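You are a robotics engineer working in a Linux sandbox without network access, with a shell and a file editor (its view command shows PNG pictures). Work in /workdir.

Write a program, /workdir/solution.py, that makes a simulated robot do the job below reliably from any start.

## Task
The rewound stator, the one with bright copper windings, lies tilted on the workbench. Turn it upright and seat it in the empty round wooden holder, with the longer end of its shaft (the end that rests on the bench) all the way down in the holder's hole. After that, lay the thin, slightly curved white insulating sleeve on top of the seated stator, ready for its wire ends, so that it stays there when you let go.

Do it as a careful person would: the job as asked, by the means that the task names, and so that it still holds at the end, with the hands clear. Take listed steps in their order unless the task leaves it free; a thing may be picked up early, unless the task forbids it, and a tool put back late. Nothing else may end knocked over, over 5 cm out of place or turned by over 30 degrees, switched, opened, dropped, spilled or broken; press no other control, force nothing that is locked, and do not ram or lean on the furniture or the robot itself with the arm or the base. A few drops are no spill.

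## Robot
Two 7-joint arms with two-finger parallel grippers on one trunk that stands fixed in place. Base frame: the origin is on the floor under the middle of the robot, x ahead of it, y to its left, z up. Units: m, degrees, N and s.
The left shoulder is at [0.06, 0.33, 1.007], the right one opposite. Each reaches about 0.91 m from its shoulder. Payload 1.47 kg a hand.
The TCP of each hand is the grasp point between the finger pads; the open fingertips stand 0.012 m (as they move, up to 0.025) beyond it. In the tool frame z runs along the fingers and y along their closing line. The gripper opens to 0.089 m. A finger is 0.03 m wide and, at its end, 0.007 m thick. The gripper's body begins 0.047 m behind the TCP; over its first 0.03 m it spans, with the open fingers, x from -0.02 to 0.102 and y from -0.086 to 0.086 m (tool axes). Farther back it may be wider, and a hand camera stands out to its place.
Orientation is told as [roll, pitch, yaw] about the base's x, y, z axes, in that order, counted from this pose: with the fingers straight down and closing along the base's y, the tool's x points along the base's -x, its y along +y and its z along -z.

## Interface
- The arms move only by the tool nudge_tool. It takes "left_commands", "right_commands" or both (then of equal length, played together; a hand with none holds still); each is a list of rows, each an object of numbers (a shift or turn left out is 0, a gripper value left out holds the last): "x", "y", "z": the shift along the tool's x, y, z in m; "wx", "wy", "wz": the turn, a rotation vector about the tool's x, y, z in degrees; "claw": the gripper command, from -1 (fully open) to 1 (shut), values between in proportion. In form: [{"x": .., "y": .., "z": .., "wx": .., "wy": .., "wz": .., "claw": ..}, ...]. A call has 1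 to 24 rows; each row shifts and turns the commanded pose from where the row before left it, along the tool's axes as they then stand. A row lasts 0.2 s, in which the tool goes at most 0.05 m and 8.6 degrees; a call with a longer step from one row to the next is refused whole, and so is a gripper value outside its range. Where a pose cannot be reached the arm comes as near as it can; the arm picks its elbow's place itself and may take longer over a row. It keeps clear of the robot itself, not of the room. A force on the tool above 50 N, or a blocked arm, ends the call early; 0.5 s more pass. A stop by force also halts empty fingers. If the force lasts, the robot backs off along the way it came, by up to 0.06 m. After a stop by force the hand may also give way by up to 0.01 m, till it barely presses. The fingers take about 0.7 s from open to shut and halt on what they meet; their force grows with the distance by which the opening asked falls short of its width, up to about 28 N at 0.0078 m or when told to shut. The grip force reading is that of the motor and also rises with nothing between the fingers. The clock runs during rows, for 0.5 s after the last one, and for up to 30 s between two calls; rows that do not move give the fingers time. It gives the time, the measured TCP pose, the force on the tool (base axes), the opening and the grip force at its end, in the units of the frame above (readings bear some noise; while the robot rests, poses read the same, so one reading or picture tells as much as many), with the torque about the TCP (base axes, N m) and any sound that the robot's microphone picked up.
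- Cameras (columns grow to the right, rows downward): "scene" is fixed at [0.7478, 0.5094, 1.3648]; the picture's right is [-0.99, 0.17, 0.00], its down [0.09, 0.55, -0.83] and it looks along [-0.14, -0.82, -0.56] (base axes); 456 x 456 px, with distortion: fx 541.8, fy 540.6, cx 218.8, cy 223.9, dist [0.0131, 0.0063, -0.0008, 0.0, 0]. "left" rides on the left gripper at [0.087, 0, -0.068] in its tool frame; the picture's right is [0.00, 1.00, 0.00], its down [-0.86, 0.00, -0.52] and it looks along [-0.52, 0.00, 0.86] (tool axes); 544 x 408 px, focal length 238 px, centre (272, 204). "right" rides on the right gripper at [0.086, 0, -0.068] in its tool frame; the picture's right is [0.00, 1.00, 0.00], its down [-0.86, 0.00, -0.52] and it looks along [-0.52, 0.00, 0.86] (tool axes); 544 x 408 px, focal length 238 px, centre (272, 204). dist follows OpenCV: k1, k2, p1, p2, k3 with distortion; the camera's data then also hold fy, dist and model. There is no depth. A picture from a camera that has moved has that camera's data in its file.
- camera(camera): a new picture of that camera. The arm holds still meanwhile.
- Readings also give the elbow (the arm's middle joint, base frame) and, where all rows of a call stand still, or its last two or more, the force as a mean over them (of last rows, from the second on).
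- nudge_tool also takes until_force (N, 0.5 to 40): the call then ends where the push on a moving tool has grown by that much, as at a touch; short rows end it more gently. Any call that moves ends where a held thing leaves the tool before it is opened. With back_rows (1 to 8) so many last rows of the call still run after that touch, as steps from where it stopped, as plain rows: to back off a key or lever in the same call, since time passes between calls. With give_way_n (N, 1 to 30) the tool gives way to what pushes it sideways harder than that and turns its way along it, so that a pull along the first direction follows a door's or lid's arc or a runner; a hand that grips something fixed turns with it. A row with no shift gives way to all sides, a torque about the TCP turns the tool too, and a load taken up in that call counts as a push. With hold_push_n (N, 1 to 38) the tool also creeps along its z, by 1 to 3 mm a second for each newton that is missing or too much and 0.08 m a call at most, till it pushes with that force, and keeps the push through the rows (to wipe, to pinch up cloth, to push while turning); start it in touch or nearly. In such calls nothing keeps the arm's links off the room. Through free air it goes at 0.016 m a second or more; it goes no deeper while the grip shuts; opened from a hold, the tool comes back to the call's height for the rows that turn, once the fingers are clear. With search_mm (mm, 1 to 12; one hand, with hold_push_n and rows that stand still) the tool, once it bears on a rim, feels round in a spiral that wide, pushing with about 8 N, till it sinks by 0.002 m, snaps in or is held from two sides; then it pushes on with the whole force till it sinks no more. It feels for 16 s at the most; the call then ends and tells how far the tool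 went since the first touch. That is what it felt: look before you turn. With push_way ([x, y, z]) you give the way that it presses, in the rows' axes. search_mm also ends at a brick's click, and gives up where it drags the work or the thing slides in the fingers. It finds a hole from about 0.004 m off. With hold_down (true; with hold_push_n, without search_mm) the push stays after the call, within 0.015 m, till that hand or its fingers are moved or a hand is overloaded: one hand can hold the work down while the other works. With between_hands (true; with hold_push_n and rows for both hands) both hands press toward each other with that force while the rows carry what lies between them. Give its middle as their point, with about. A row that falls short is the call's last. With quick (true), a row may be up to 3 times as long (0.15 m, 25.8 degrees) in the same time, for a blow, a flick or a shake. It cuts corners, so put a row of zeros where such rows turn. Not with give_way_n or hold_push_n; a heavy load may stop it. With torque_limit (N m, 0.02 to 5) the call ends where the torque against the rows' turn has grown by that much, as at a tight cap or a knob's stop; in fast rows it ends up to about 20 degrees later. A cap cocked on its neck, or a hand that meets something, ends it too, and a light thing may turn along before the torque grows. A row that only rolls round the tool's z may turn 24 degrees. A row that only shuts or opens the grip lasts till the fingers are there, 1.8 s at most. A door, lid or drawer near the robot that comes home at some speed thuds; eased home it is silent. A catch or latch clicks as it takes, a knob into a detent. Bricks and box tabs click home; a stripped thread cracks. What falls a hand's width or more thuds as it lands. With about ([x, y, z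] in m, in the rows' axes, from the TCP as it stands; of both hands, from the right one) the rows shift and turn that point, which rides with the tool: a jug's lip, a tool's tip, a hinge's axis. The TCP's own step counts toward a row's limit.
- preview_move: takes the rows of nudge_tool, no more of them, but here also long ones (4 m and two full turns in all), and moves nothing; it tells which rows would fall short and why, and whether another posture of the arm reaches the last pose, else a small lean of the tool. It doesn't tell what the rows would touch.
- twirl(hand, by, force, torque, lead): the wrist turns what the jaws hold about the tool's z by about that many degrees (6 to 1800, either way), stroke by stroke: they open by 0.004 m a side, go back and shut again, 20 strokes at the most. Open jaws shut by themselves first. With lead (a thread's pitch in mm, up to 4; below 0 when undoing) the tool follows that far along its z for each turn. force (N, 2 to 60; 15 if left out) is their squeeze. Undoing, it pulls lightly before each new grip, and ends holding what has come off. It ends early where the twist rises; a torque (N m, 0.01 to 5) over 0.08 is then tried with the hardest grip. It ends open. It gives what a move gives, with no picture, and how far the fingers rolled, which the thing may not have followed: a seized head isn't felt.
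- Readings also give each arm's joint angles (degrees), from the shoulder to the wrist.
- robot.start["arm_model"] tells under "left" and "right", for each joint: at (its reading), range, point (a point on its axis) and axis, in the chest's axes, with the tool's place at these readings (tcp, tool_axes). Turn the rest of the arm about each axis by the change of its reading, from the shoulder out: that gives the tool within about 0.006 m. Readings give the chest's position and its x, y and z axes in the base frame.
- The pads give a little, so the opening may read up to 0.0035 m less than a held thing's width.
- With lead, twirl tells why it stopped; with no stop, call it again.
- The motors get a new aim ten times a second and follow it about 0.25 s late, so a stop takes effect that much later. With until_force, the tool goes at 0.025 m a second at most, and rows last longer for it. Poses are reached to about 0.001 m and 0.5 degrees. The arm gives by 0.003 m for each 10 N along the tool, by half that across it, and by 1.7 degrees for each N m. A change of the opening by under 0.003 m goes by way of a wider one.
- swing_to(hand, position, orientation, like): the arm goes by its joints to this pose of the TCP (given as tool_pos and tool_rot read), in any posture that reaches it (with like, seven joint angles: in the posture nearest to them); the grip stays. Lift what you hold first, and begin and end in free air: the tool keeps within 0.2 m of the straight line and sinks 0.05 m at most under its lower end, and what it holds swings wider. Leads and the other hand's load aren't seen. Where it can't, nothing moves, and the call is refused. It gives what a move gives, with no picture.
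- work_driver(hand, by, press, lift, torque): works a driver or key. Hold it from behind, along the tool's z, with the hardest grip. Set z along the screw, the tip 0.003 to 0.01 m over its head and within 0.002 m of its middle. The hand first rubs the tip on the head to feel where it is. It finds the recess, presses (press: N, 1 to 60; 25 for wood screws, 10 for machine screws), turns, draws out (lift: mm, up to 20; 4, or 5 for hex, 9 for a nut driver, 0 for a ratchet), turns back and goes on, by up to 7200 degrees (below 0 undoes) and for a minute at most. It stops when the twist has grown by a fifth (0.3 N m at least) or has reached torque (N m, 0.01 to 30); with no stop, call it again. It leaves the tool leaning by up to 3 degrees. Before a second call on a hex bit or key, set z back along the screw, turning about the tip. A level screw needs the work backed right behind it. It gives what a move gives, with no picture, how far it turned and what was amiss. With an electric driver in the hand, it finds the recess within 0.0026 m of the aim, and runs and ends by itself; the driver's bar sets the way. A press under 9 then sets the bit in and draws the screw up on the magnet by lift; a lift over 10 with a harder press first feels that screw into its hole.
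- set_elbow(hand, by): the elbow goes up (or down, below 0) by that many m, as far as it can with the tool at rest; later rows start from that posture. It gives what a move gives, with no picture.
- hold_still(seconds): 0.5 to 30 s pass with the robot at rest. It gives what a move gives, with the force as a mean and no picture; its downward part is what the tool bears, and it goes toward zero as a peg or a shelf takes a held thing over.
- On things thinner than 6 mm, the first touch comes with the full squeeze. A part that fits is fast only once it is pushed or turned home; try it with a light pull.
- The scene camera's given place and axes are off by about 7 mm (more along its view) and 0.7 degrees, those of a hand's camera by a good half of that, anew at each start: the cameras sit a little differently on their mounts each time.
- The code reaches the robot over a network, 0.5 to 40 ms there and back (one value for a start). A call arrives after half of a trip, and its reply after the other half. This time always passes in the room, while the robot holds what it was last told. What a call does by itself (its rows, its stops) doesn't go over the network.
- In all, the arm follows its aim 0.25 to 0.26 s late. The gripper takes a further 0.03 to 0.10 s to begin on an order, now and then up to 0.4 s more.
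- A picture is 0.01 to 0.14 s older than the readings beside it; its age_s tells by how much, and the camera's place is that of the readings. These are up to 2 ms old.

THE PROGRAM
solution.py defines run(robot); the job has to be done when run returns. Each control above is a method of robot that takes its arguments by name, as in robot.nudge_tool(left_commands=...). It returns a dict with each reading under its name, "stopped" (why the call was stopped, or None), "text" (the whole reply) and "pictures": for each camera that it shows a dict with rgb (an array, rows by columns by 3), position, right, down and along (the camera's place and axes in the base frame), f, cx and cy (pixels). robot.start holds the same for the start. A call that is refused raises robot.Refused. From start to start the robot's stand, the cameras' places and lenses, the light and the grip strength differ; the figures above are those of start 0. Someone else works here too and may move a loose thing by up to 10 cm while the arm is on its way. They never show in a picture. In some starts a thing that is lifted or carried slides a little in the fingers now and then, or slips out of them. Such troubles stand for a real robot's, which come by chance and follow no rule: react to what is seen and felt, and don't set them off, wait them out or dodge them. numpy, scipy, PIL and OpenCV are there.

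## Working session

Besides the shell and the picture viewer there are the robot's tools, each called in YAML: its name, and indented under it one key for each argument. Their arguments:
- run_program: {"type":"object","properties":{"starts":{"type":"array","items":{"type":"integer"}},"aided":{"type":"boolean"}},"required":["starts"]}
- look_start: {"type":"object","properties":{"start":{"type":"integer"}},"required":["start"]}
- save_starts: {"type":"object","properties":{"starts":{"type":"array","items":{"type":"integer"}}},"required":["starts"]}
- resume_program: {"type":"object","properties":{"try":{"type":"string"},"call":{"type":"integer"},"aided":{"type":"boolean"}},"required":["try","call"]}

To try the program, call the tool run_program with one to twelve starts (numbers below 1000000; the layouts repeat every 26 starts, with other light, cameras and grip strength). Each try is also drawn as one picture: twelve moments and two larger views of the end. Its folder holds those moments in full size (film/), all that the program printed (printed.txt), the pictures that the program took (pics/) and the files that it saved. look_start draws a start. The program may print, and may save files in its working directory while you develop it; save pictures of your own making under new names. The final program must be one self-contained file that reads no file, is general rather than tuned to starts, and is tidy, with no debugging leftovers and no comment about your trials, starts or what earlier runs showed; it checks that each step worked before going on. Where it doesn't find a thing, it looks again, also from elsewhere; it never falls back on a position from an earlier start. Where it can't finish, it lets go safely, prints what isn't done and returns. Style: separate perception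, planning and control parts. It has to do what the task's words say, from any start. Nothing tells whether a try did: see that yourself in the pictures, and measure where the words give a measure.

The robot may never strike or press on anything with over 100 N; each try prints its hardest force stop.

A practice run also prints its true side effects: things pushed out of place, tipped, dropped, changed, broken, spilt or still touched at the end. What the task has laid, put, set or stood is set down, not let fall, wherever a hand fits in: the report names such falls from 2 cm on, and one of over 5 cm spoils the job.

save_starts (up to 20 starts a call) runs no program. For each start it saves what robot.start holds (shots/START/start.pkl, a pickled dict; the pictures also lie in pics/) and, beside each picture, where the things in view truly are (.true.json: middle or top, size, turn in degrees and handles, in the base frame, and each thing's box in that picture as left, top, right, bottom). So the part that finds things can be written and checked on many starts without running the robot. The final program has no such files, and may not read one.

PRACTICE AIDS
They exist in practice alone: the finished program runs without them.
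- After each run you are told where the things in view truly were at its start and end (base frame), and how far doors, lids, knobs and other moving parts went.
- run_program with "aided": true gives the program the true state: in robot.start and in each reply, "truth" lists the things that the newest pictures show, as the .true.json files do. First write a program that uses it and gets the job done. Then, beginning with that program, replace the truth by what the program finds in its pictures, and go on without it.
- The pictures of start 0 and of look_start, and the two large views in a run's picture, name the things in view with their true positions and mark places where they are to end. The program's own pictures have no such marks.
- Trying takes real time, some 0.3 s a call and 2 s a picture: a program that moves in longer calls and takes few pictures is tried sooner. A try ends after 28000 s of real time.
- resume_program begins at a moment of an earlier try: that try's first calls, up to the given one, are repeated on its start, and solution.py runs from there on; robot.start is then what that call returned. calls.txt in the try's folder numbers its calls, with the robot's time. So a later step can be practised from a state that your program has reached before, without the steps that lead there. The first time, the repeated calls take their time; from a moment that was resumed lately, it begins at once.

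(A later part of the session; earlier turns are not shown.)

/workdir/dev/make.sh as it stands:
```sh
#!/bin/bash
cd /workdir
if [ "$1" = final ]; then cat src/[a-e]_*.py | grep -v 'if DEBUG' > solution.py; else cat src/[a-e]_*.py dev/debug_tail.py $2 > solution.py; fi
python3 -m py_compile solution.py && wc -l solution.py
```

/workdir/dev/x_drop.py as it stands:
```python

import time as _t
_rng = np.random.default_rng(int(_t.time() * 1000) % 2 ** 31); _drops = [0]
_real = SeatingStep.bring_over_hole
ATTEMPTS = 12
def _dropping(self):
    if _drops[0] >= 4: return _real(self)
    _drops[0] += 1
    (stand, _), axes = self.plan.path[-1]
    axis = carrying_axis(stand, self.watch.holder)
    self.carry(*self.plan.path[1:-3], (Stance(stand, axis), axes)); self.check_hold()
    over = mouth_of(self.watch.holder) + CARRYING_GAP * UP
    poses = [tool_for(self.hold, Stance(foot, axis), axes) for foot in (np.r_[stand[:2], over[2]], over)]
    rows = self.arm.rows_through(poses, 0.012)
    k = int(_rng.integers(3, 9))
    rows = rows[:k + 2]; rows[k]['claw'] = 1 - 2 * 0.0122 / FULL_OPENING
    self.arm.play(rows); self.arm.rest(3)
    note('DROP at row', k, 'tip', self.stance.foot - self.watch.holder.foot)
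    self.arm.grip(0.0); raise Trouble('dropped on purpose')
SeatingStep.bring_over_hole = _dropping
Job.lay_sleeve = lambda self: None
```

```bash
cd /workdir; cat src/b_perception.py
```

```text
# ======================================================================================
# Perception: from pictures to the places of the bench, holder, stator and sleeve
# ======================================================================================

WORK_AREA = ((0.40, 1.05), (-0.65, 0.45))  # the x and y ranges that are searched

# Colours as (log red/green, log green/blue, log brightness): usual value and spread.
MATERIALS = {"copper": ((0.60, 0.31, 4.4), (0.12, 0.11, 0.6)),
             "iron": ((0.16, 0.12, 4.5), (0.07, 0.08, 0.5)),
             "steel": ((0.18, 0.07, 4.5), (0.11, 0.10, 0.8)),
             "wood": ((0.23, 0.39, 5.05), (0.06, 0.08, 0.35)),
             "shade": ((0.40, 0.60, 3.5), (0.25, 0.40, 0.55))}

# Where a camera's own open fingers stand in its picture: right half, in focal lengths.
OWN_FINGER = np.array([[0, 0.66], [0.30, 0.66], [0.32, 0.11], [0.52, 0.11], [0.89, 0.48],
                       [1.15, 0.64], [1.15, 0.9], [0, 0.9]])
OWN_FINGER_MIDDLE = np.array([[0.48, 0.28], [0.56, 0.36], [0.76, 0.68], [0.60, 0.68]])


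def colours(rgb, blur=1.0):
    red, green, blue = np.log(cv2.GaussianBlur(rgb.astype(np.float32), (0, 0), blur) + 6).transpose(2, 0, 1)
    return np.dstack([red - green, green - blue, (red + green + blue) / 3])


def mirrored_mask(picture, polygon):
    mask = np.zeros(picture["rgb"].shape[:2], np.uint8)
    for side in (-1, 1):
        corners = polygon * [side, 1] * picture["f"] + [picture["cx"], picture["cy"]]
        cv2.fillPoly(mask, [corners.astype(np.int32)], 1)
    return mask


def sample(image, pixels):
    """The image's values at these pixels; zero outside it."""
    rows = pixels.reshape(-1, pixels.shape[-2], 2).astype(np.float32)
    values = [cv2.remap(image, rows[i:i + 30000], None, cv2.INTER_LINEAR) for i in range(0, len(rows), 30000)]
    return np.concatenate(values).reshape(pixels.shape[:-1] + image.shape[2:])


class Camera:
    """A hand camera's own errors: how it sits on its mount, and its colour cast."""

    def __init__(self, picture):
        self.mount = np.zeros(6)  # a shift and a turn, in the camera's axes
        grey = colours(picture["rgb"])[mirrored_mask(picture, OWN_FINGER_MIDDLE) > 0]
        self.cast = np.clip(np.median(grey, 0), -0.15, 0.15) * np.float32([1, 1, 0])


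class View:
    """One picture of a hand camera, with the geometry and the maps derived from it."""

    def __init__(self, picture, camera):
        self.rgb, self.camera, self.focal = picture["rgb"], camera, picture["f"]
        self.centre = np.array([picture["cx"], picture["cy"]]) - 0.5
        self.free = 1 - mirrored_mask(picture, OWN_FINGER).astype(np.float32)
        axes = np.array([picture["right"], picture["down"], picture["along"]]).T
        self.given = Pose(np.array(picture["position"]), Rotation.from_matrix(axes).as_matrix())
        self.apply_mount()

    def apply_mount(self):
        shift, twist = np.split(self.camera.mount, 2)
        self.place = self.given.place + self.given.axes @ shift
        self.axes = self.given.axes @ Rotation.from_rotvec(twist, degrees=True).as_matrix()

    def project(self, points):
        local = (points - self.place) @ self.axes
        return self.centre + self.focal * local[..., :2] / np.maximum(local[..., 2:], 1e-3)

    def rays(self, pixels):
        return np.c_[(pixels - self.centre) / self.focal, np.ones(len(pixels))] @ self.axes.T

    @cached_property
    def likeness(self):
        """For each material, how much each pixel looks like it (0 to 1)."""
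        colour = colours(self.rgb) - self.camera.cast
        maps = {name: np.exp(-0.5 * norm((colour - usual) / spread) ** 2).astype(np.float32)
                for name, (usual, spread) in MATERIALS.items()}
        detail = colour[..., 2] - cv2.GaussianBlur(colour[..., 2], (0, 0), 2.5)
        roughness = cv2.GaussianBlur(detail ** 2, (0, 0), 2.5)
        maps["copper"] *= roughness / (roughness + 0.04 ** 2)
        maps["not wood"] = 1 - maps["wood"]
        return maps

    @cached_property
    def logs(self):
        """Two channels from logarithms: green, and one that is high only on the brightest white things."""
        image = np.log(cv2.GaussianBlur(self.rgb.astype(np.float32), (0, 0), 0.6) + 20)
        white = image.min(2) - 0.7 * np.ptp(image, axis=2)
        white = np.clip(1 + (white - np.float32(np.percentile(white, 99.5))) / 0.9, 0, 1)
        return {"white": 0.75 * white ** 2, "green": image[..., 1].copy()}

    @cached_property
    def gradients(self):
        """The slopes of lightness and of two colour differences, along columns and rows."""
        mix = np.float32([[0.3, 0.5, 0.2], [1.0, -1.0, 0.0], [0.3, 0.3, -0.6]])
        image = cv2.GaussianBlur(self.rgb.astype(np.float32) @ mix.T, (0, 0), 0.6)
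        return [cv2.Scharr(image, -1, dx, 1 - dx, scale=1 / 32) for dx in (1, 0)]

    @cached_property
    def keypoints(self):
        sift = cv2.SIFT_create(2000, contrastThreshold=0.015, enable_precise_upscale=True)
        grey = cv2.cvtColor(self.rgb, cv2.COLOR_RGB2GRAY)
        found, looks = sift.detectAndCompute(grey, self.free.astype(np.uint8))
        if not found:
            return np.zeros((0, 2)), np.zeros((0, 128), np.float32)
        small = np.array([k.size < 9 for k in found])
        return np.array([k.pt for k in found])[small], np.sqrt(looks / looks.sum(1, keepdims=True))[small]


# ---- Calibration and the bench ----

def epipolar_gaps(a, b, in_a, in_b):
    """By how many pixels the rays of matched points miss each other."""
    ray_a, ray_b, baseline = a.rays(in_a), b.rays(in_b), b.place - a.place
    line_a, line_b = np.cross(baseline, ray_b), np.cross(baseline, ray_a)
    scale = np.hypot(norm(line_a @ a.axes[:, :2]), norm(line_b @ b.axes[:, :2]))
    return a.focal * np.sum(ray_a * line_a, -1) / (scale + 1e-12)


def match_views(views):
    """(view, view, pixels, pixels) for each pair of views that share keypoints."""
    pairs = []
    for a, b in combinations(views, 2):
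        (in_a, looks_a), (in_b, looks_b) = a.keypoints, b.keypoints
        if min(len(in_a), len(in_b)) < 2 or norm(a.place - b.place) < 0.03:
            continue
        normals = unit(np.cross(b.place - a.place, a.rays(in_a)))
        possible = np.abs(normals @ b.rays(in_b).T) * b.focal < 15
        distances = np.where(possible, 2 - 2 * looks_a @ looks_b.T, 2.0)
        best, second = np.partition(distances, 1, axis=1)[:, :2].T
        in_b = in_b[distances.argmin(1)]
        good = (best < 0.55 * second) & (best < 0.25)
        if good.sum() >= 10:
            pairs.append((a, b, in_a[good], in_b[good]))
    return pairs


def calibrate(views):
    """Find each camera's mount error from matched points, and return those points."""
    pairs = match_views(views)
    if not pairs:
        raise Trouble("the pictures share nothing to calibrate the cameras on")
    cameras = list(dict.fromkeys(view.camera for view in views))
    usual = np.repeat([0.004, 0.4], 3)

    def residuals(errors):
        for camera, error in zip(cameras, errors.reshape(-1, 6)):
            camera.mount = error * usual
        for view in views:
            view.apply_mount()
        return np.concatenate([epipolar_gaps(*pair) for pair in pairs] + [0.3 * errors])

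    errors = np.concatenate([camera.mount / usual for camera in cameras])
    for tolerance in (3.0, 1.0, 0.4):
        errors = least_squares(residuals, errors, loss="cauchy", f_scale=tolerance, ftol=1e-5).x
    residuals(errors)
    return np.concatenate([triangulate(*pair) for pair in pairs])


def triangulate(a, b, in_a, in_b):
    ray_a, ray_b = a.rays(in_a), b.rays(in_b)
    across = np.cross(ray_a, ray_b)
    reach = np.sum(np.cross(b.place - a.place, ray_b) * across, -1) / (norm(across) ** 2 + 1e-12)
    good = (np.abs(epipolar_gaps(a, b, in_a, in_b)) < 0.6) & (norm(across) > 0.15) & (reach > 0)
    return (a.place + reach[:, None] * ray_a)[good]


def bench_level(points):
    """The height at which most of the points in the work area lie."""
    (x0, x1), (y0, y1) = WORK_AREA
    heights = points[np.all((points > [x0, y0, 0.4]) & (points < [x1, y1, 1.0]), 1), 2]
    if len(heights) < 30:
        raise Trouble("no bench is in view")
    near = np.abs(heights[:, None] - heights) < 0.003
    return np.median(heights[near[near.sum(1).argmax()]])


# ---- Turned parts: a coarse search by colour, then a fit of the outline ----

def grid(xs, ys, height):
    return np.stack(np.broadcast_arrays(xs[None, :], ys[:, None], height), -1)


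def peaks(field, count, gap):
    """The indices of the highest values that lie some cells apart."""
    field, found = field.copy(), []
    for _ in range(count):
        row, column = np.unravel_index(field.argmax(), field.shape)
        found.append((row, column))
        field[max(row - gap, 0):row + gap + 1, max(column - gap, 0):column + gap + 1] = -np.inf
    return found


def likely_places(views, material, height, count=5):
    """Places at this height around which all views show much of a material."""
    places = grid(*(np.arange(low, high, 0.005) for low, high in WORK_AREA), height)
    seen = np.array([sample(view.free, view.project(places)) for view in views])
    like = np.array([sample(view.likeness[material], view.project(places)) for view in views])
    field = cv2.GaussianBlur((seen * like).sum(0) / (seen.sum(0) + 0.5), (0, 0), 4)
    return np.array([places[index] for index in peaks(field, count, 10)])


def colour_match(part, stances, views):
    """How well the views show the part's colours at each of many stances (0 to 1)."""
    like, seen = np.zeros((2, len(part.patches), len(stances.foot)))
    for view in views:
        axes = frame(stances.axis, view.place - stances.foot)
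        eye = (view.place - stances.foot)[:, None] @ axes
        for i, (material, points) in enumerate(part.patches):
            pixels = view.project(stances.foot[:, None] + points @ axes.transpose(0, 2, 1))
            weight = sample(view.free, pixels) * ~part.hides(points, eye)
            like[i] += np.sum(weight * sample(view.likeness[material], pixels), 1)
            seen[i] += np.sum(weight, 1)
    return np.exp(np.log(like / (seen + 1) + 0.01).mean(0))


def best_by_colour(part, stances, views):
    scores = colour_match(part, stances, views)
    best = scores.argmax()
    return Stance(stances.foot[best], stances.axis[best]), scores[best]


EDGE_STEP = 0.25
EDGE_OFFSETS = np.arange(-16, 16.1, EDGE_STEP)  # pixels across an outline


def edge_profiles(part, heights, stance_of, values, steps, view):
    """The edge strength across each outline point, and how each value shifts that point."""
    def pixels(points, at):
        foot, axis = stance_of(at)
        return view.project(foot + points @ frame(axis, view.place - foot).T)

    foot, axis = stance_of(values)
    eye = (view.place - foot) @ frame(axis, view.place - foot)
    points, tangents = part.outline(eye, 2 * norm(eye) / view.focal)
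    at = pixels(points, values)
    along = unit(pixels(points + 1e-4 * tangents, values) - at)
    across = along[:, ::-1] * [1, -1]
    shifts = [np.sum((pixels(points, values + 0.1 * step) - at) * across, 1) * 10 for step in np.diag(steps)]
    lines = at[:, None] + EDGE_OFFSETS[:, None] * across[:, None]
    slopes = np.stack([sample(image, lines) for image in view.gradients], -1)
    strong, skew = (norm(np.einsum("pocd,pd->poc", slopes, way)) for way in (across, along))
    strength = np.maximum(strong - 0.5 * skew, 0)
    strength /= cv2.dilate(strength, np.ones((1, 13))) + 3.0
    seen = (sample(view.free, at) > 0.5) & (points[:, 2] >= heights[0]) & (points[:, 2] <= heights[1])
    return strength[seen], np.array(shifts).T[seen]


def climb(score, count, tries=1200):
    """The values, each of about unit size, that score best, by a narrowing random search."""
    chance, best = np.random.default_rng(0), np.zeros(count)
    for width in 0.5 ** np.arange(6):
        values = best + width * chance.normal(size=(tries, count))
        scores = score(values)
        best = values[scores.argmax()]
    return best, scores.max()


def fit_outline(part, stance_of, spread, views, heights=(-1.0, 1.0)):
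    """Lay the part's outline on the views' edges; returns the stance and its support (0 to 1).

    stance_of maps a few values, zero at the first guess, to a stance; spread tells how
    far off each may be. Only the outline between the given heights of the part is used.
    """
    def support_of(tries):
        columns = np.rint((tries @ shifts.T - EDGE_OFFSETS[0]) / EDGE_STEP).astype(int)
        return profiles[np.arange(len(profiles)), np.clip(columns, 0, len(EDGE_OFFSETS) - 1)].mean(1)

    values = np.zeros(len(spread))
    for steps in np.outer([1.0, 0.35, 0.12], spread):
        found = [edge_profiles(part, heights, stance_of, values, steps, view) for view in views]
        profiles, shifts = (np.concatenate(arrays) for arrays in zip(*found))
        if len(profiles) < 30:
            return stance_of(values), 0.0
        best, support = climb(support_of, len(spread))
        values = values + best * steps
    return stance_of(values), support


def best_of(fits):
    return max(fits, key=lambda fit: fit[1])


def nearby(places, reach, step):
    offsets = np.arange(-reach, reach + step / 2, step)
    return (places[:, None] + grid(offsets, offsets, 0.0).reshape(-1, 3)).reshape(-1, 3)


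def find_holder(views, level):
    """The empty holder's stance, or None."""
    feet = nearby(likely_places(views, "wood", level + BASE.high, 8), 0.024, 0.003) - BASE.high * UP
    guess, score = best_by_colour(HOLDER, Stance(feet, np.tile(UP, (len(feet), 1))), views)
    if DEBUG: print('holder', round(score, 2), end=' ')
    return refit_holder(guess, views) if score > 0.3 else None


def refit_holder(guess, views):
    """The holder's stance close to a guess, or None; one view cannot tell its height."""
    spread = [0.003, 0.003, 0.002 * (len(views) > 1)]
    stance, support = fit_outline(HOLDER, lambda v: Stance(guess.foot + v, UP), spread, views)
    if DEBUG: print('holderfit', round(support, 2), end=' ')
    return stance if support > 0.5 else None


def find_upright(views, level):
    """The stance of the stator if it stands upright, taken to be at the height of its seat, or None."""
    places = likely_places(views, "copper", level + HOLE.low + WINDINGS.high, 3)
    feet = nearby(places, 0.042, 0.003) - WINDINGS.high * UP
    guess, score = best_by_colour(STATOR, Stance(feet, np.tile(UP, (len(feet), 1))), views)
    stance, support = fit_outline(STATOR, lambda v: Stance(guess.foot + v, UP), [0.002, 0.002, 0.0], views)
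    if DEBUG: print('seated', round(score, 2), round(support, 2), end=' ')
    return stance if score > 0.3 and support > 0.35 else None


def holder_shows_under(stator, side_view):
    """Whether the holder's outline shows right beneath the upright stator."""
    foot = holder_under(stator).foot
    seen, support = fit_outline(FILLED_HOLDER, lambda v: Stance(foot + v, UP), [0.002, 0.002, 0.0], [side_view])
    if DEBUG: print('under', round(support, 2), round(1000 * norm(seen.foot - foot), 1), end=' ')
    return support > 0.43 and norm(seen.foot - foot) < 0.012


def gap_under(seated, side_view):
    """How far the upright stator stands above the height of its seat, as seen from the side."""
    fits = [fit_outline(STATOR, lambda v: Stance(seated.foot + gap * UP + v, UP), [0.0005, 0.0005, 0.003],
                        [side_view], (CORE.low - 0.002, SHAFT.high)) for gap in np.arange(0, 0.04, 0.008)]
    stance, _ = best_of(fits)
    if DEBUG: print('gap', round((stance.foot[2] - seated.foot[2]) * 1000, 1), [round(float(s), 2) for f, s in fits], end=' ')
    return stance.foot[2] - seated.foot[2]


def tilted_stances(places, level, tilts, props):
    """Stators with their cores over these places, at these tilts, on the bench or on props."""
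    feet, axes = [], []
    for tilt, prop in product(tilts, props):
        cores = places * [1, 1, 0] + (level + prop + core_height(tilt)) * UP
        for axis in direction(np.arange(0, 360, 15 if tilt > 5 else 360), tilt):
            feet.append(cores - CORE_MIDDLE * axis)
            axes.append(np.tile(axis, (len(places), 1)))
    return Stance(np.concatenate(feet), np.concatenate(axes))


def fit_loose(guess, views, propped=False):
    """Fit the loose stator near a guess; returns the stance and a score of outline and colours."""
    def stance_of(v):
        axis = direction(heading_of(guess.axis) + v[3], tilt_of(guess) + v[4])
        return stator_at(core_of(guess) + v[:3], axis)

    depth = (0.004 if propped else 0.002) * (len(views) > 1)
    stance, support = fit_outline(STATOR, stance_of, [0.003, 0.003, depth, 5.0, 4.0 * propped], views)
    colour = colour_match(STATOR, Stance(stance.foot[None], stance.axis[None]), views)[0]
    return stance, support + 0.4 * colour - 0.05 * propped


def fit_resting(views, level, places, tilts, props=(0.0,)):
    """The best (stance, score) of the stator over these places, at about these tilts and props."""
    guess, _ = best_by_colour(STATOR, tilted_stances(places, level, tilts, props), views)
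    places = nearby(core_of(guess)[None], 0.004, 0.004)
    guess, colour = best_by_colour(STATOR, tilted_stances(places, level, tilts, props), views)
    return fit_loose(guess, views, propped=len(props) > 1) if colour > 0.1 else (guess, 0.0)


def right_way_round(stance, score, views):
    """The fitted stance or its reverse, which differs from it only by the extra length of the long end."""
    tilt = min((LYING, ON_RIM, UPSIDE_DOWN), key=lambda resting: abs(180 - tilt_of(stance) - resting))
    reverse = stator_at(core_of(stance), direction(heading_of(-stance.axis), tilt))
    fits = []
    for (foot, axis), score in ((stance, score), fit_loose(reverse, views, propped=True)):
        _, long_end = fit_outline(STATOR, lambda v: Stance(foot + v, axis), [0.0005] * 3, views, (0.0, 0.022))
        fits.append((Stance(foot, axis), score + 0.3 * max(0.3, long_end)))
    if DEBUG: print('way', [(round(tilt_of(s)), round(100 * f)) for s, f in fits], end=' ')
    return best_of(fits)[0]


def find_stator(views, level):
    """The stance of the stator resting on the bench in any way, or on something low, or None."""
    places = likely_places(views, "copper", level + 0.05, 3)
    fits = [fit_resting(views, level, nearby(places, 0.04, 0.004), [ON_TIP], [prop]) for prop in PROPS[:2]]
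    places = nearby(places, 0.032, 0.008)
    fits += [fit_resting(views, level, places, [tilt]) for tilt in (LYING, ON_RIM, UPSIDE_DOWN)]
    places = nearby(core_of(best_of(fits)[0])[None], 0.016, 0.008)
    fits += [fit_resting(views, level, places, tilts, PROPS) for tilts in ((12, 24), (35, 45, 56), (68, 80))]
    if DEBUG: print('fits', [(round(tilt_of(s)), round(100 * f)) for s, f in fits], end=' ')
    stance, score = best_of(fits)
    return right_way_round(stance, score, views) if score > 0.52 else None


def still_there(stator, view):
    """Whether a view shows the stator where it is thought to be."""
    seen, score = fit_loose(stator, [view])
    shift = norm(seen.foot - stator.foot + GRIP_HEIGHT * (seen.axis - stator.axis))
    if DEBUG: print('still', round(score, 2), round(shift * 1000, 1), end=' ')
    return score > 0.45 and shift < 0.005


def find_held(guess, tool, view, lowest=0.0):
    """The held stator's stance, or None. It can only slide and swing between the pads.

    Below the height lowest, the shaft is taken to be out of sight.
    """
    def moved(stance, pivot, slide, shift, swing):
        axis = turn(tool.axes[:, 1], swing) @ stance.axis
        side = np.cross(tool.axes[:, 1], stance.axis)
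        return Stance(stance.foot + (pivot - slide) * stance.axis + shift * side - pivot * axis, axis)

    fits = []
    for slide, swing in product((0.0, 0.007, 0.014), (-7, 0, 7)):
        start = moved(guess, GRIP_HEIGHT, slide, 0.0, swing)
        fits.append(fit_outline(STATOR, lambda v: moved(start, CORE_MIDDLE, *v), [0.002, 0.002, 2.0],
                                [view], (lowest, COLLAR.high - 0.003)))
    stance, support = best_of(fits)
    if DEBUG: print('held', round(support, 2), round(max([0]+[f[1] for f in fits if norm(f[0].foot - stance.foot) > 0.004]), 2), end=' ')
    return stance if support > 0.3 else None


# ---- Thin things: the sleeve and the wire ends ----

def ridge(views, channel, points, side):
    """By how much a channel is brighter at these points than on both sides of them.

    A point that only one of several views shows counts for less, as its height is unknown.
    """
    total = seen = 0
    for view in views:
        pixels = view.project(points + np.multiply.outer([0, 1, -1], side + 0 * points))
        middle, left, right = sample(view.logs[channel], pixels)
        free = sample(view.free, pixels[1:]).min(0) > 0.99
        total, seen = total + free * np.clip(middle - np.maximum(left, right), 0, 1), seen + free
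    return total / (np.maximum(seen, min(2, len(views))) + 0.3)


def sleeve_match(sleeves, views):
    """How clearly each sleeve shows as a white line of the right length."""
    points, left = sleeve_line(sleeves, np.r_[np.linspace(-0.92, 0.92, 12), -1.17, 1.17])
    line = np.sqrt(ridge(views, "white", points, 2.2 * SLEEVE_RADIUS * left))
    body, beyond = line[..., :-2], line[..., -2:]
    return body.mean(-1) - 0.5 * body.std(-1) - 0.25 * beyond.mean(-1)


def fit_sleeve(views, height, slope, area):
    """The best (sleeve, score) in an area, with its middle at about this height and this slope."""
    places = grid(*(np.arange(low, high, 0.002) for low, high in area), height)
    sides = 2.2 * SLEEVE_RADIUS * direction([0, 60, 120])
    thin = np.max([ridge(views, "white", places, side) for side in sides], 0)
    places = places.reshape(-1, 3)[np.argsort(thin, None)[-1000:]]
    headings, bows = (range(0, 360, 9), (-1, -0.4, 0.4, 1)) if slope else (range(0, 180, 9), (-1, 1))
    guesses = []
    for heading, bow in product(headings, bows):
        sleeves = Sleeve(places, heading, slope, bow * SLEEVE_BOW)
        scores = sleeve_match(sleeves, views)
        guesses.append((sleeves._replace(middle=places[scores.argmax()]), scores.max()))
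    guess, _ = best_of(guesses)

    def varied(v):
        middle = guess.middle + v[..., :3] * [0.002, 0.002, 0.001 * (len(views) > 1)]
        bow, hook = guess.bow + 0.0015 * v[..., 4], 0.002 * v[..., 5]
        return Sleeve(middle, guess.heading + 4 * v[..., 3], slope, bow, hook)

    values, score = climb(lambda v: sleeve_match(varied(v), views), 6)
    return varied(values), score


def find_sleeve(views, level):
    """The sleeve where it rests on the bench or on something low, or None."""
    flat = level + SLEEVE_RADIUS
    fits = [fit_sleeve(views, flat + height, slope, WORK_AREA) for height, slope in SLEEVE_RESTS]
    if DEBUG: print('sleeve', [round(float(s), 2) for f, s in fits], end=' ')
    sleeve, score = best_of(fits)
    return sleeve if score > 0.48 else None


def find_sleeve_near(views, place, reach, slope=0.0):
    """The sleeve at about the height of a place and within reach of it, or None."""
    sleeve, score = fit_sleeve(views, place[2], slope, place[:2, None] + [-reach, reach])
    if DEBUG: print('sleeve', round(score, 2), end=' ')
    return sleeve if score > 0.39 else None


def wire_evidence(view, stator):
    """For each whole degree of heading round the upright stator, how much a wire shows there."""
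    outward, steps = direction(np.arange(360)), np.arange(-14, 15)
    radii = WIRE_RADIUS + np.arange(-0.006, 0.0061, 0.0004)
    points = stator.foot + WIRE_HEIGHT * UP + radii[:, None, None] * outward
    line = np.minimum(ridge([view], "green", points, 0.002 * outward), 0.25)
    runs = np.array([[np.roll(line, (round(slope * k), k), (0, 1)) for k in steps]
                     for slope in (-0.3, -0.15, 0, 0.15, 0.3)])
    return np.maximum(runs.mean(1) - runs.std(1), 0).max((0, 1)) ** 2 + 1e-6
```

```bash
cd /workdir; sed -i 's/_drops\[0\] >= 4/_drops[0] >= 2/' dev/x_drop.py; dev/make.sh x dev/x_drop.py; free -m
```

```text
1766 solution.py
               total        used        free      shared  buff/cache   available
Mem:            3987         371        3329          13         527        3615
Swap:              0           0           0
```

run_program:
  starts: [0,1,2,3,4,5]
  aided: true

```text
start 0: the program ran to its end; ended at 358 s after 212 calls; force stops 0; side effects: none; picture: runs/045_start0/film.png
truly, at the start (base frame, m): rewound stator middle [0.768, -0.284, 0.799], turned 98.0 degrees; right stator holder hole top [0.775, -0.16, 0.766], turned -90.0 degrees; curved glass sleeve middle [0.739, -0.051, 0.762]; slot paper middle [0.762, 0.101, 0.76], turned -2.0 degrees; paper press lever middle [0.806, 0.1, 0.813], turned to -0.0 degrees (shut 0.0, open 31.0); slot paper middle [0.791, 0.008, 0.76], turned -122.0 degrees; taped mixer shell middle [0.78, 0.251, 0.805], turned -90.0 degrees; slot paper middle [0.822, 0.044, 0.76], turned -102.0 degrees; slot paper press middle [0.841, 0.107, 0.793], turned -90.0 degrees; slot paper middle [0.826, 0.039, 0.761], turned -102.0 degrees; red wire stripper middle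 [0.809, 0.17, 0.765], turned -142.0 degrees; wooden stator holder middle [0.775, -0.16, 0.785], turned -90.0 degrees; red wire stripper handle middle [0.83, 0.159, 0.764], turned to 0.0 degrees (shut 10.0, open -14.0)
truly, at the end (base frame, m): rewound stator middle [0.775, -0.159, 0.827], turned -159.0 degrees; right stator holder hole top [0.775, -0.16, 0.766], turned -90.0 degrees; curved glass sleeve middle [0.739, -0.051, 0.762]; green screwdriver middle [0.789, -0.428, 0.768], turned 43.0 degrees; left stator wire end middle [0.816, -0.157, 0.866]; combination pliers middle [0.788, -0.475, 0.768], turned -98.0 degrees
truly, parts that move: paper press lever turns from 0 (shut) to 31 (open) degrees: -0 at the start, -0 to -0 on the way, -0 at the end; red wire stripper handle turns from 10 (shut) to -14 (open) degrees: 0 at the start, 0 to 0 on the way, 0 at the end; cream motor shaft turns from 0 (shut) to 360 (open) degrees: -0 at the start, -0 to -0 on the way, -0 at the end; grey motor shaft turns from 0 (shut) to 360 (open) degrees: 0.1 at the start, 0.1 to 0.1 on the way, 0.1 at the end; fan stand spindle turns from 0 (shut) to 360 (open) degrees: -0 at the start, -0 to -0 on the way, -0 at the end; combination pliers handle turns from -1 (shut) to 28 (open) degrees: -0 at the start, -0 to -0 on the way, -0 at the end; speed switch stem turns from 0 (shut) to 135 (open) degrees: 0 at the start, 0 to 0 on the way, 0 at the end
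Trouble: dropped on purpose.
Trouble: dropped on purpose.
Done: the stator is seated and the sleeve lies on top of it.

start 1: the program ran to its end; ended at 427 s after 256 calls; force stops 0; side effects: none; picture: runs/045_start1/film.png
truly, at the start (base frame, m): rewound stator middle [0.768, -0.234, 0.799], turned 98.0 degrees; right stator holder hole top [0.775, -0.11, 0.766], turned -90.0 degrees; curved glass sleeve middle [0.739, -0.001, 0.762]; slot paper middle [0.762, 0.151, 0.76], turned -2.0 degrees; paper press lever middle [0.806, 0.15, 0.813], turned to -0.0 degrees (shut 0.0, open 31.0); slot paper middle [0.791, 0.058, 0.76], turned -122.0 degrees
truly, at the end (base frame, m): rewound stator middle [0.775, -0.108, 0.827], turned -155.0 degrees; right stator holder hole top [0.775, -0.109, 0.766], turned -90.0 degrees; curved glass sleeve middle [0.739, -0.001, 0.762]; taped mixer shell middle [0.78, 0.301, 0.805], turned -90.0 degrees; green screwdriver middle [0.789, -0.378, 0.768], turned 43.0 degrees; combination pliers middle [0.788, -0.425, 0.768], turned -98.0 degrees; combination pliers handle middle [0.801, -0.451, 0.768], turned to -0.0 degrees (shut -1.0, open 28.0)
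truly, parts that move: paper press lever turns from 0 (shut) to 31 (open) degrees: -0 at the start, -0 to -0 on the way, -0 at the end; combination pliers handle turns from -1 (shut) to 28 (open) degrees: -0 at the start, -0 to -0 on the way, -0 at the end; red wire stripper handle turns from 10 (shut) to -14 (open) degrees: 0 at the start, 0 to 0 on the way, 0 at the end; grey motor shaft turns from 0 (shut) to 360 (open) degrees: 0.1 at the start, 0.1 to 0.1 on the way, 0.1 at the end; fan stand spindle turns from 0 (shut) to 360 (open) degrees: -0 at the start, -0 to -0 on the way, -0 at the end; speed switch stem turns from 0 (shut) to 135 (open) degrees: 0 at the start, 0 to 0 on the way, 0 at the end
Trouble: dropped on purpose.
Trouble: dropped on purpose.
Trouble: the right hand was stopped on its way.
Done: the stator is seated and the sleeve lies on top of it.

start 2: the program ran to its end; ended at 443 s after 273 calls; force stops 0; side effects: none; picture: runs/045_start2/film.png
truly, at the start (base frame, m): rewound stator middle [0.718, -0.234, 0.799], turned 98.0 degrees; right stator holder hole top [0.725, -0.11, 0.766], turned -90.0 degrees; curved glass sleeve middle [0.689, -0.001, 0.762]; paper press lever middle [0.756, 0.15, 0.813], turned to -0.0 degrees (shut 0.0, open 31.0); slot paper middle [0.712, 0.151, 0.76], turned -2.0 degrees; green screwdriver middle [0.739, -0.378, 0.768], turned 43.0 degrees; slot paper middle [0.741, 0.058, 0.76], turned -122.0 degrees; combination pliers middle [0.738, -0.425, 0.768], turned -98.0 degrees; wooden stator holder middle [0.725, -0.11, 0.785], turned -90.0 degrees; slot paper middle [0.772, 0.094, 0.76], turned -102.0 degrees; slot paper middle [0.776, 0.089, 0.761], turned -102.0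 degrees; slot paper press middle [0.791, 0.157, 0.793], turned -90.0 degrees; taped mixer shell middle [0.73, 0.301, 0.805], turned -90.0 degrees; combination pliers handle middle [0.751, -0.451, 0.768], turned to -0.0 degrees (shut -1.0, open 28.0); steel screw middle [0.784, -0.026, 0.762], turned 154.0 degrees; small rubber foot middle [0.791, -0.021, 0.764], turned -90.0 degrees
truly, at the end (base frame, m): rewound stator middle [0.724, -0.111, 0.827], turned -143.0 degrees; right stator holder hole top [0.725, -0.11, 0.766], turned -90.0 degrees; curved glass sleeve middle [0.689, -0.001, 0.762]; taped mixer shell middle [0.73, 0.301, 0.805], turned -90.0 degrees; green screwdriver middle [0.739, -0.378, 0.768], turned 43.0 degrees; combination pliers middle [0.738, -0.425, 0.768], turned -98.0 degrees; combination pliers handle middle [0.751, -0.451, 0.768], turned to -0.0 degrees (shut -1.0, open 28.0); paper press lever middle [0.756, 0.15, 0.813], turned to -0.0 degrees (shut 0.0, open 31.0); red wire stripper middle [0.759, 0.22, 0.765], turned -142.0 degrees; red screwdriver middle [0.822, -0.398, 0.773], turned 55.0 degrees; slot paper middle [0.712, 0.151, 0.76], turned -2.0 degrees
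truly, parts that move: paper press lever turns from 0 (shut) to 31 (open) degrees: -0 at the start, -0 to -0 on the way, -0 at the end; combination pliers handle turns from -1 (shut) to 28 (open) degrees: -0 at the start, -0 to -0 on the way, -0 at the end; grey motor shaft turns from 0 (shut) to 360 (open) degrees: 0.1 at the start, 0.1 to 0.1 on the way, 0.1 at the end; red wire stripper handle turns from 10 (shut) to -14 (open) degrees: 0 at the start, 0 to 0 on the way, 0 at the end; fan stand spindle turns from 0 (shut) to 360 (open) degrees: -0 at the start, -0 to -0 on the way, 0 at the end; speed switch stem turns from 0 (shut) to 135 (open) degrees: 0 at the start, 0 to 0 on the way, 0 at the end
Trouble: dropped on purpose.
Trouble: dropped on purpose.
Trouble: the stator slipped out of the fingers.
Done: the stator is seated and the sleeve lies on top of it.

start 3: the program ran to its end; ended at 690 s after 389 calls; force stops 0; side effects: none; picture: runs/045_start3/film.png
truly, at the start (base frame, m): rewound stator middle [0.768, -0.284, 0.799], turned 98.0 degrees; right stator holder hole top [0.775, -0.16, 0.766], turned -90.0 degrees; curved glass sleeve middle [0.739, -0.051, 0.762]
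truly, at the end (base frame, m): rewound stator middle [0.917, -0.174, 0.809], turned 4.0 degrees; right stator holder hole top [0.775, -0.16, 0.766], turned -90.0 degrees; curved glass sleeve middle [0.739, -0.051, 0.762]; taped mixer shell middle [0.78, 0.251, 0.805], turned -90.0 degrees; green screwdriver middle [0.789, -0.428, 0.768], turned 43.0 degrees; combination pliers middle [0.788, -0.475, 0.768], turned -98.0 degrees
truly, parts that move: paper press lever turns from 0 (shut) to 31 (open) degrees: -0 at the start, -0 to -0 on the way, -0 at the end; red wire stripper handle turns from 10 (shut) to -14 (open) degrees: 0 at the start, 0 to 0 on the way, 0 at the end; grey motor shaft turns from 0 (shut) to 360 (open) degrees: 0.1 at the start, 0.1 to 0.1 on the way, 0.1 at the end; cream motor shaft turns from 0 (shut) to 360 (open) degrees: -0 at the start, -0 to -0 on the way, -0 at the end; fan stand spindle turns from 0 (shut) to 360 (open) degrees: -0 at the start, -0 to -0 on the way, 0 at the end; green long-nose pliers handle turns from 2 (shut) to -22 (open) degrees: -0 at the start, -0 to -0 on the way, -0 at the end; combination pliers handle turns from -1 (shut) to 28 (open) degrees: -0 at the start, -0 to -0 on the way, -0 at the end; speed switch stem turns from 0 (shut) to 135 (open) degrees: 0 at the start, 0 to 0 on the way, 0 at the end
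Trouble: dropped on purpose.
Trouble: dropped on purpose.
Trouble: the stator has rolled over where the hand cannot tip it back.
Trouble: the stator has rolled over where the hand cannot tip it back.
Trouble: the stator has rolled over where the hand cannot tip it back.
Trouble: the stator has rolled over where the hand cannot tip it back.
Trouble: the stator has rolled over where the hand cannot tip it back.
Trouble: the stator has rolled over where the hand cannot tip it back.
Trouble: the stator has rolled over where the hand cannot tip it back.
Trouble: the stator has rolled over where the hand cannot tip it back.
Trouble: the stator has rolled over where the hand cannot tip it back.
Trouble: the stator has rolled over where the hand cannot tip it back.
Not done: the stator is not seated, and the sleeve is not laid on it.

start 4: the program ran to its end; ended at 451 s after 263 calls; force stops 0; side effects: none; picture: runs/045_start4/film.png
truly, at the start (base frame, m): rewound stator middle [0.768, -0.234, 0.799], turned 98.0 degrees; right stator holder hole top [0.775, -0.11, 0.766], turned -90.0 degrees; curved glass sleeve middle [0.739, 0.0, 0.762]
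truly, at the end (base frame, m): rewound stator middle [0.775, -0.109, 0.827], turned 150.0 degrees; right stator holder hole top [0.775, -0.11, 0.766], turned -90.0 degrees; curved glass sleeve middle [0.739, 0.0, 0.762]; taped mixer shell middle [0.78, 0.301, 0.805], turned -90.0 degrees; green screwdriver middle [0.789, -0.378, 0.768], turned 43.0 degrees; combination pliers middle [0.788, -0.425, 0.768], turned -98.0 degrees; combination pliers handle middle [0.801, -0.45, 0.768], turned to -0.0 degrees (shut -1.0, open 28.0)
truly, parts that move: combination pliers handle turns from -1 (shut) to 28 (open) degrees: -0 at the start, -0 to -0 on the way, -0 at the end; paper press lever turns from 0 (shut) to 31 (open) degrees: -0 at the start, -0 to -0 on the way, -0 at the end; red wire stripper handle turns from 10 (shut) to -14 (open) degrees: 0 at the start, 0 to 0 on the way, 0 at the end; grey motor shaft turns from 0 (shut) to 360 (open) degrees: 0.1 at the start, 0.1 to 0.1 on the way, 0.1 at the end; fan stand spindle turns from 0 (shut) to 360 (open) degrees: -0 at the start, -0 to -0 on the way, 0 at the end; speed switch stem turns from 0 (shut) to 135 (open) degrees: 0 at the start, 0 to 0 on the way, 0 at the end; green long-nose pliers handle turns from 2 (shut) to -22 (open) degrees: -0 at the start, -0 to -0 on the way, -0 at the end
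Trouble: dropped on purpose.
Trouble: dropped on purpose.
Trouble: the shaft sticks in the hole.
Done: the stator is seated and the sleeve lies on top of it.

start 5: the program ran to its end; ended at 361 s after 214 calls; force stops 0; side effects: none; picture: runs/045_start5/film.png
truly, at the start (base frame, m): rewound stator middle [0.718, -0.234, 0.799], turned 98.0 degrees; right stator holder hole top [0.725, -0.11, 0.766], turned -90.0 degrees; curved glass sleeve middle [0.689, -0.001, 0.762]
truly, at the end (base frame, m): rewound stator middle [0.725, -0.112, 0.827], turned -10.0 degrees; right stator holder hole top [0.725, -0.11, 0.766], turned -90.0 degrees; curved glass sleeve middle [0.689, -0.001, 0.762]; taped mixer shell middle [0.73, 0.301, 0.805], turned -90.0 degrees; green screwdriver middle [0.739, -0.378, 0.768], turned 43.0 degrees; combination pliers middle [0.738, -0.425, 0.768], turned -98.0 degrees; combination pliers handle middle [0.751, -0.451, 0.768], turned to -0.0 degrees (shut -1.0, open 28.0); paper press lever middle [0.756, 0.15, 0.813], turned to -0.0 degrees (shut 0.0, open 31.0); red wire stripper middle [0.759, 0.22, 0.765], turned -142.0 degrees; red screwdriver middle [0.827, -0.403, 0.773], turned 50.0 degrees; slot paper middle [0.712, 0.151, 0.76], turned -2.0 degrees
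truly, parts that move: combination pliers handle turns from -1 (shut) to 28 (open) degrees: -0 at the start, -0 to -0 on the way, -0 at the end; paper press lever turns from 0 (shut) to 31 (open) degrees: -0 at the start, -0 to -0 on the way, -0 at the end; red wire stripper handle turns from 10 (shut) to -14 (open) degrees: 0 at the start, 0 to 0 on the way, 0 at the end; grey motor shaft turns from 0 (shut) to 360 (open) degrees: 0.1 at the start, 0.1 to 0.1 on the way, 0.1 at the end; cream motor shaft turns from 0 (shut) to 360 (open) degrees: -0 at the start, -0 to -0 on the way, -0 at the end; green long-nose pliers handle turns from 2 (shut) to -22 (open) degrees: -0 at the start, -0 to -0 on the way, -0 at the end; fan stand spindle turns from 0 (shut) to 360 (open) degrees: -0 at the start, -0 to -0 on the way, -0 at the end; speed switch stem turns from 0 (shut) to 135 (open) degrees: 0 at the start, 0 to 0 on the way, 0 at the end
Trouble: dropped on purpose.
Trouble: dropped on purpose.
Trouble: the stator slipped out of the fingers.
Done: the stator is seated and the sleeve lies on top of it.
```

```bash
cd /workdir; for s in 0 1 2 3 4 5; do echo == $s; grep -E 'DROP|stator \[|Trouble' runs/045_start$s/out.txt | sed 's/.*stator \[/stator [/' | cut -c1-170 | head -12; done
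```

```text
== 0
stator [768.4, -283.1, 800.2] 7.8595 55.9 TRUE [0.768, -0.284, 0.799] yaw 98.0 tilt 56 err [0.4 0.9 1.2]
DROP at row 4 tip [-19.9, -120.9, 68.4]
Trouble: dropped on purpose.
stator [808.6, -336.6, 800.5] -55.6814 55.9 TRUE [0.809, -0.337, 0.799] yaw 96.0 tilt 56 err [-0.4  0.4  1.5]
DROP at row 8 tip [-12.0, -65.6, 69.3]
Trouble: dropped on purpose.
stator [792.2, -267.2, 800.3] -23.13 55.9 TRUE [0.792, -0.268, 0.799] yaw -175.0 tilt 56 err [0.2 0.8 1.3]
== 1
stator [768.3, -234.0, 800.1] 8.3552 55.9 TRUE [0.768, -0.234, 0.799] yaw 98.0 tilt 56 err [0.3 0.  1.1]
DROP at row 3 tip [-19.6, -122.2, 58.0]
Trouble: dropped on purpose.
stator [798.8, -272.2, 800.8] -56.3828 55.9 TRUE [0.799, -0.272, 0.799] yaw 108.0 tilt 56 err [-0.2 -0.2  1.8]
DROP at row 7 tip [-13.4, -76.3, 67.5]
Trouble: dropped on purpose.
stator [811.2, -232.6, 800.4] -28.6579 55.9 TRUE [0.811, -0.232, 0.799] yaw 180.0 tilt 56 err [ 0.2 -0.6  1.4]
Trouble: the right hand was stopped on its way.
stator [811.0, -232.7, 800.4] -28.5692 55.9 TRUE [0.811, -0.232, 0.799] yaw 180.0 tilt 56 err [-0.  -0.7  1.4]
== 2
stator [718.2, -234.1, 799.4] 8.0608 55.9 TRUE [0.718, -0.234, 0.799] yaw 98.0 tilt 56 err [ 0.2 -0.1  0.4]
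DROP at row 3 tip [-20.0, -121.4, 68.5]
Trouble: dropped on purpose.
stator [749.8, -256.7, 799.5] -17.0426 55.9 TRUE [0.75, -0.256, 0.799] yaw 104.0 tilt 56 err [-0.2 -0.7  0.5]
DROP at row 6 tip [-15.2, -89.2, 67.7]
Trouble: dropped on purpose.
stator [744.5, -234.5, 799.7] -29.1436 55.9 TRUE [0.744, -0.234, 0.799] yaw 179.0 tilt 56 err [ 0.5 -0.5  0.7]
Trouble: the stator slipped out of the fingers.
stator [717.1, -248.6, 819.1] 6.453 0.1 TRUE [0.716, -0.248, 0.821] yaw -138.0 tilt 0 err [ 1.1 -0.6 -1.9]
== 3
stator [769.0, -283.6, 799.7] 7.8233 55.9 TRUE [0.768, -0.284, 0.799] yaw 98.0 tilt 56 err [1.  0.4 0.7]
DROP at row 4 tip [-19.5, -110.9, 68.5]
Trouble: dropped on purpose.
stator [766.8, -290.8, 798.8] -124.6524 55.9 TRUE [0.766, -0.291, 0.799] yaw 133.0 tilt 56 err [ 0.8  0.2 -0.2]
DROP at row 8 tip [-10.5, -66.8, 67.2]
Trouble: dropped on purpose.
stator [917.2, -173.7, 809.5] -106.0694 137.0 TRUE [0.917, -0.174, 0.809] yaw 4.0 tilt 137 err [0.2 0.3 0.5]
Trouble: the stator has rolled over where the hand cannot tip it back.
stator [917.0, -174.2, 809.6] -106.2526 137.0 TRUE [0.917, -0.174, 0.809] yaw 4.0 tilt 137 err [-0.  -0.2  0.6]
Trouble: the stator has rolled over where the hand cannot tip it back.
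stator [917.1, -173.9, 809.4] -106.2571 137.0 TRUE [0.917, -0.174, 0.809] yaw 4.0 tilt 137 err [0.1 0.1 0.4]
Trouble: the stator has rolled over where the hand cannot tip it back.
== 4
stator [768.0, -232.7, 800.3] 7.8133 55.9 TRUE [0.768, -0.234, 0.799] yaw 98.0 tilt 56 err [0.  1.3 1.3]
DROP at row 3 tip [-20.2, -120.8, 68.0]
Trouble: dropped on purpose.
stator [807.8, -232.8, 800.5] 27.4265 55.9 TRUE [0.808, -0.233, 0.799] yaw 116.0 tilt 56 err [-0.2  0.2  1.5]
DROP at row 3 tip [-20.1, -121.3, 67.0]
Trouble: dropped on purpose.
stator [790.3, -259.0, 800.3] -31.736 55.9 TRUE [0.791, -0.259, 0.799] yaw 119.0 tilt 56 err [-0.7  0.   1.3]
Trouble: the shaft sticks in the hole.
stator [803.3, -252.2, 800.4] -21.7593 55.9 TRUE [0.803, -0.252, 0.799] yaw 107.0 tilt 56 err [ 0.3 -0.2  1.4]
== 5
stator [719.2, -234.0, 799.6] 8.081 55.9 TRUE [0.718, -0.234, 0.799] yaw 98.0 tilt 56 err [1.2 0.  0.6]
DROP at row 4 tip [-19.4, -122.6, 67.8]
Trouble: dropped on purpose.
stator [742.9, -280.5, 799.8] -44.3173 55.9 TRUE [0.743, -0.28, 0.799] yaw 120.0 tilt 56 err [-0.1 -0.5  0.8]
DROP at row 6 tip [-15.0, -87.8, 69.8]
Trouble: dropped on purpose.
stator [714.6, -235.1, 798.9] -131.174 55.9 TRUE [0.714, -0.235, 0.799] yaw -159.0 tilt 56 err [ 0.6 -0.1 -0.1]
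Trouble: the stator slipped out of the fingers.
```

View /workdir/runs/045_start3/film.png

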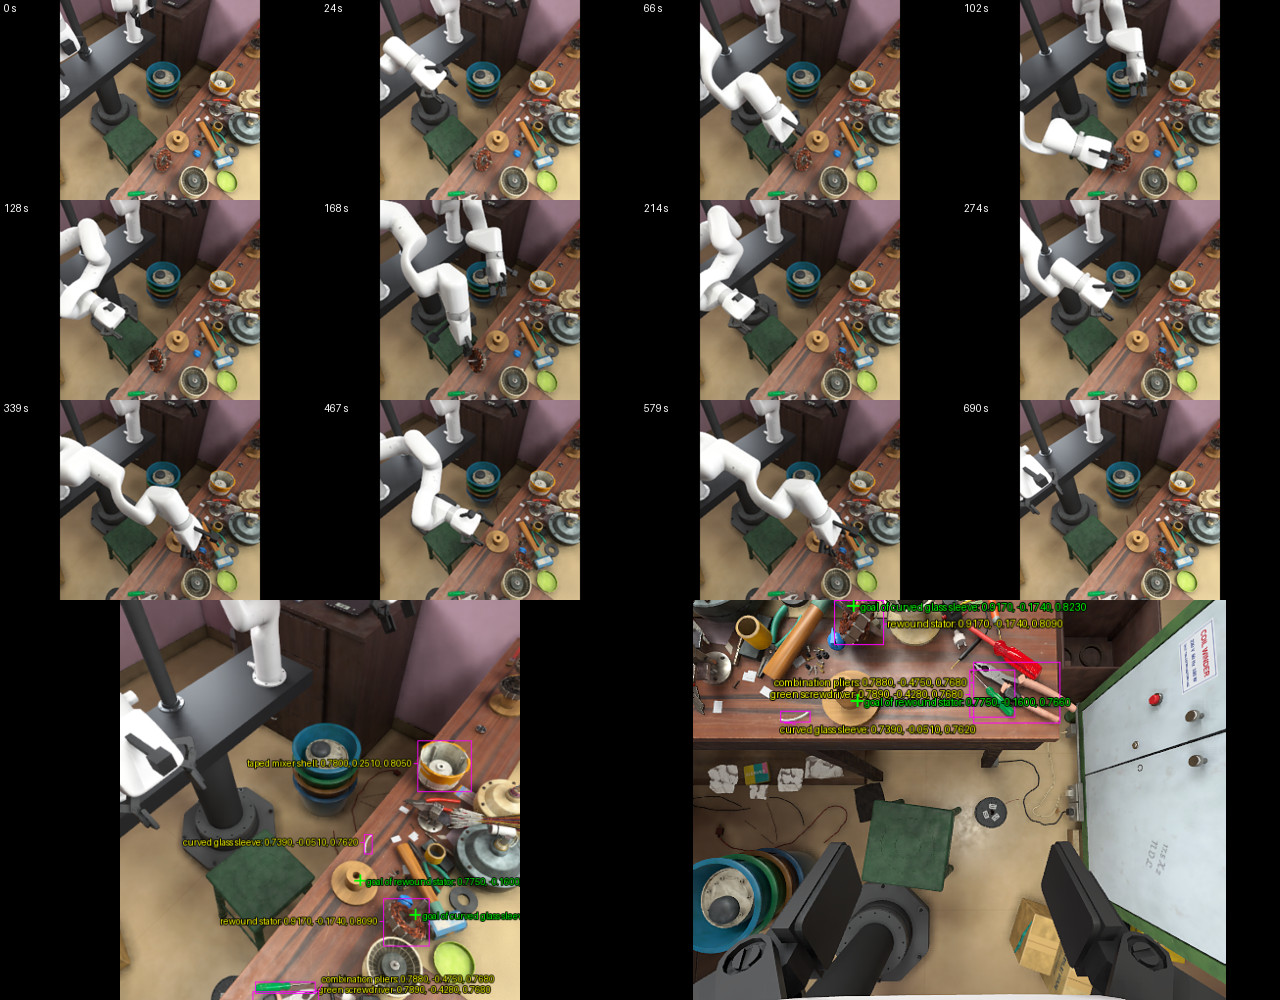

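```bash
cd /workdir; grep -n -B32 -A3 'shaft sticks' runs/045_start4/out.txt | cut -c1-260
```

```text
144-# 160 284.4 nudge r 13 [829, -284, 838] [3, 54, -1, 65, 14, 39, 16] w 0.0503 Fz -0.5 
145-# 161 285.3 nudge r 2 [828, -285, 839] [3, 54, -1, 65, 14, 39, 16] w 0.0503 Fz 0.1 
146-# 162 286.4 nudge r 1 [829, -286, 839] [3, 54, -1, 65, 14, 39, 16] w 0.0112 Fz -0.7 
147-# 163 291.4 nudge r 21 [776, -263, 886] [-42, 61, 45, 98, -62, -20, 23] w 0.0112 Fz -7.9 
148-# 164 292.1 nudge r 1 [776, -263, 886] [-42, 61, 45, 98, -62, -20, 23] w 0.0112 Fz -8.4 
149-# 165 camera left holderfit 0.69 watch [774.8, -109.8, 760.5] [-0.2, -0.1, 0.0]
150-held 0.47 0.41 hold [-115.4, 0.0, 43.1] [953.3, -0.0, -301.9] tip [-22.0, -122.5, 8.6] axis [232.3, -224.8, 946.3]
151-# 166 296.8 nudge r 17 [797, -141, 947] [-19, 49, 32, 95, -42, -22, 25] w 0.0112 Fz -8.3 
152-# 167 297.5 nudge r 1 [797, -141, 946] [-19, 49, 32, 95, -42, -22, 25] w 0.0112 Fz -7.5 
153-# 168 camera left holderfit 0.66 watch [774.8, -109.8, 760.5] [0.1, 0.0, 0.0]
154-held 0.48 0.46 hold [-127.6, 0.0, 47.1] [961.5, -0.0, -275.0] tip [-2.9, 3.8, 56.8] axis [251.6, -226.2, 941.0]
155-# 169 300.5 nudge r 7 [766, -114, 951] [5, 42, 9, 106, -18, -41, 4] w 0.0112 Fz -7.9 
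156-# 170 301.2 nudge r 1 [766, -114, 951] [5, 42, 9, 106, -18, -41, 4] w 0.0112 Fz -8.4 
157-# 171 camera left holderfit 0.65 watch [774.8, -109.8, 760.5] [0.2, 0.0, 0.0]
158-held 0.41 0.4 hold [-130.7, 0.0, 49.5] [941.8, 0.0, -336.1] tip [0.9, 1.3, 51.6] axis [-55.5, -31.3, 998.0]
159-# 172 303.3 nudge r 4 [772, -111, 964] [4, 39, 10, 104, -19, -34, 6] w 0.0112 Fz -7.0 
160-# 173 304.2 nudge r 2 [773, -111, 957] [4, 40, 10, 104, -20, -34, 6] w 0.0112 Fz -8.1 
161-# 174 305.0 nudge r 1 [773, -111, 956] [4, 40, 10, 104, -20, -34, 6] w 0.0112 Fz -6.8 
162-# 175 camera left holderfit 0.66 watch [774.8, -109.8, 760.5] [-0.1, 0.0, 0.0]
163-held 0.4 0.39 hold [-129.5, 0.0, 48.8] [947.4, -0.0, -319.9] tip [0.2, -0.7, 57.5] axis [14.9, 11.0, 999.8]
164-# 176 308.7 nudge r 12 [773, -111, 942] [4, 42, 10, 103, -20, -35, 5] w 0.0112 Fz -7.0 
165-# 177 312.4 nudge r 16 [773, -111, 897] [5, 48, 8, 102, -18, -40, 3] w 0.0112 Fz -8.4 
166-bottom False -0.008
167-# 178 313.4 nudge r 2 [773, -111, 897] [5, 48, 8, 102, -18, -40, 3] w 0.0112 Fz -7.5 
168-bottom False -0.0078
169-# 179 314.3 nudge r 2 [773, -111, 896] [5, 48, 8, 102, -18, -40, 3] w 0.0112 Fz -8.0 
170-bottom False -0.0092
171-# 180 318.4 nudge r 18 [750, -234, 967] [-15, 36, 12, 111, -42, -39, 17] w 0.0112 Fz -7.7 
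172-# 181 326.2 nudge r 24 [840, -290, 853] [-1, 55, 5, 63, 6, 38, 19] w 0.0112 Fz -7.0 
173-# 182 327.2 nudge r 2 [844, -293, 848] [-2, 58, 5, 56, 6, 44, 19] w 0.0112 Fz -8.2 
174-# 183 328.3 nudge r 1 [843, -293, 849] [-2, 58, 5, 56, 6, 44, 19] w 0.05 Fz -0.8 
175-# 184 329.9 nudge r 5 [843, -292, 895] [-2, 56, 5, 53, 6, 49, 20] w 0.05 Fz 0.4 
176:Trouble: the shaft sticks in the hole.
177-# 185 330.8 nudge l 2 [663, 10, 950] [11, 24, 24, 109, 57, 0, 36] w 0.0889 Fz 0.1 
178-# 186 332.7 swing l 0 [520, 360, 1100] [6, -29, -9, 136, -4, 37, -1] w 0.0889 Fz -0.2 
179-# 187 333.6 nudge l 2 [520, 360, 1100] [6, -29, -9, 136, -4, 37, -1] w 0.0889 Fz 0.6 
```

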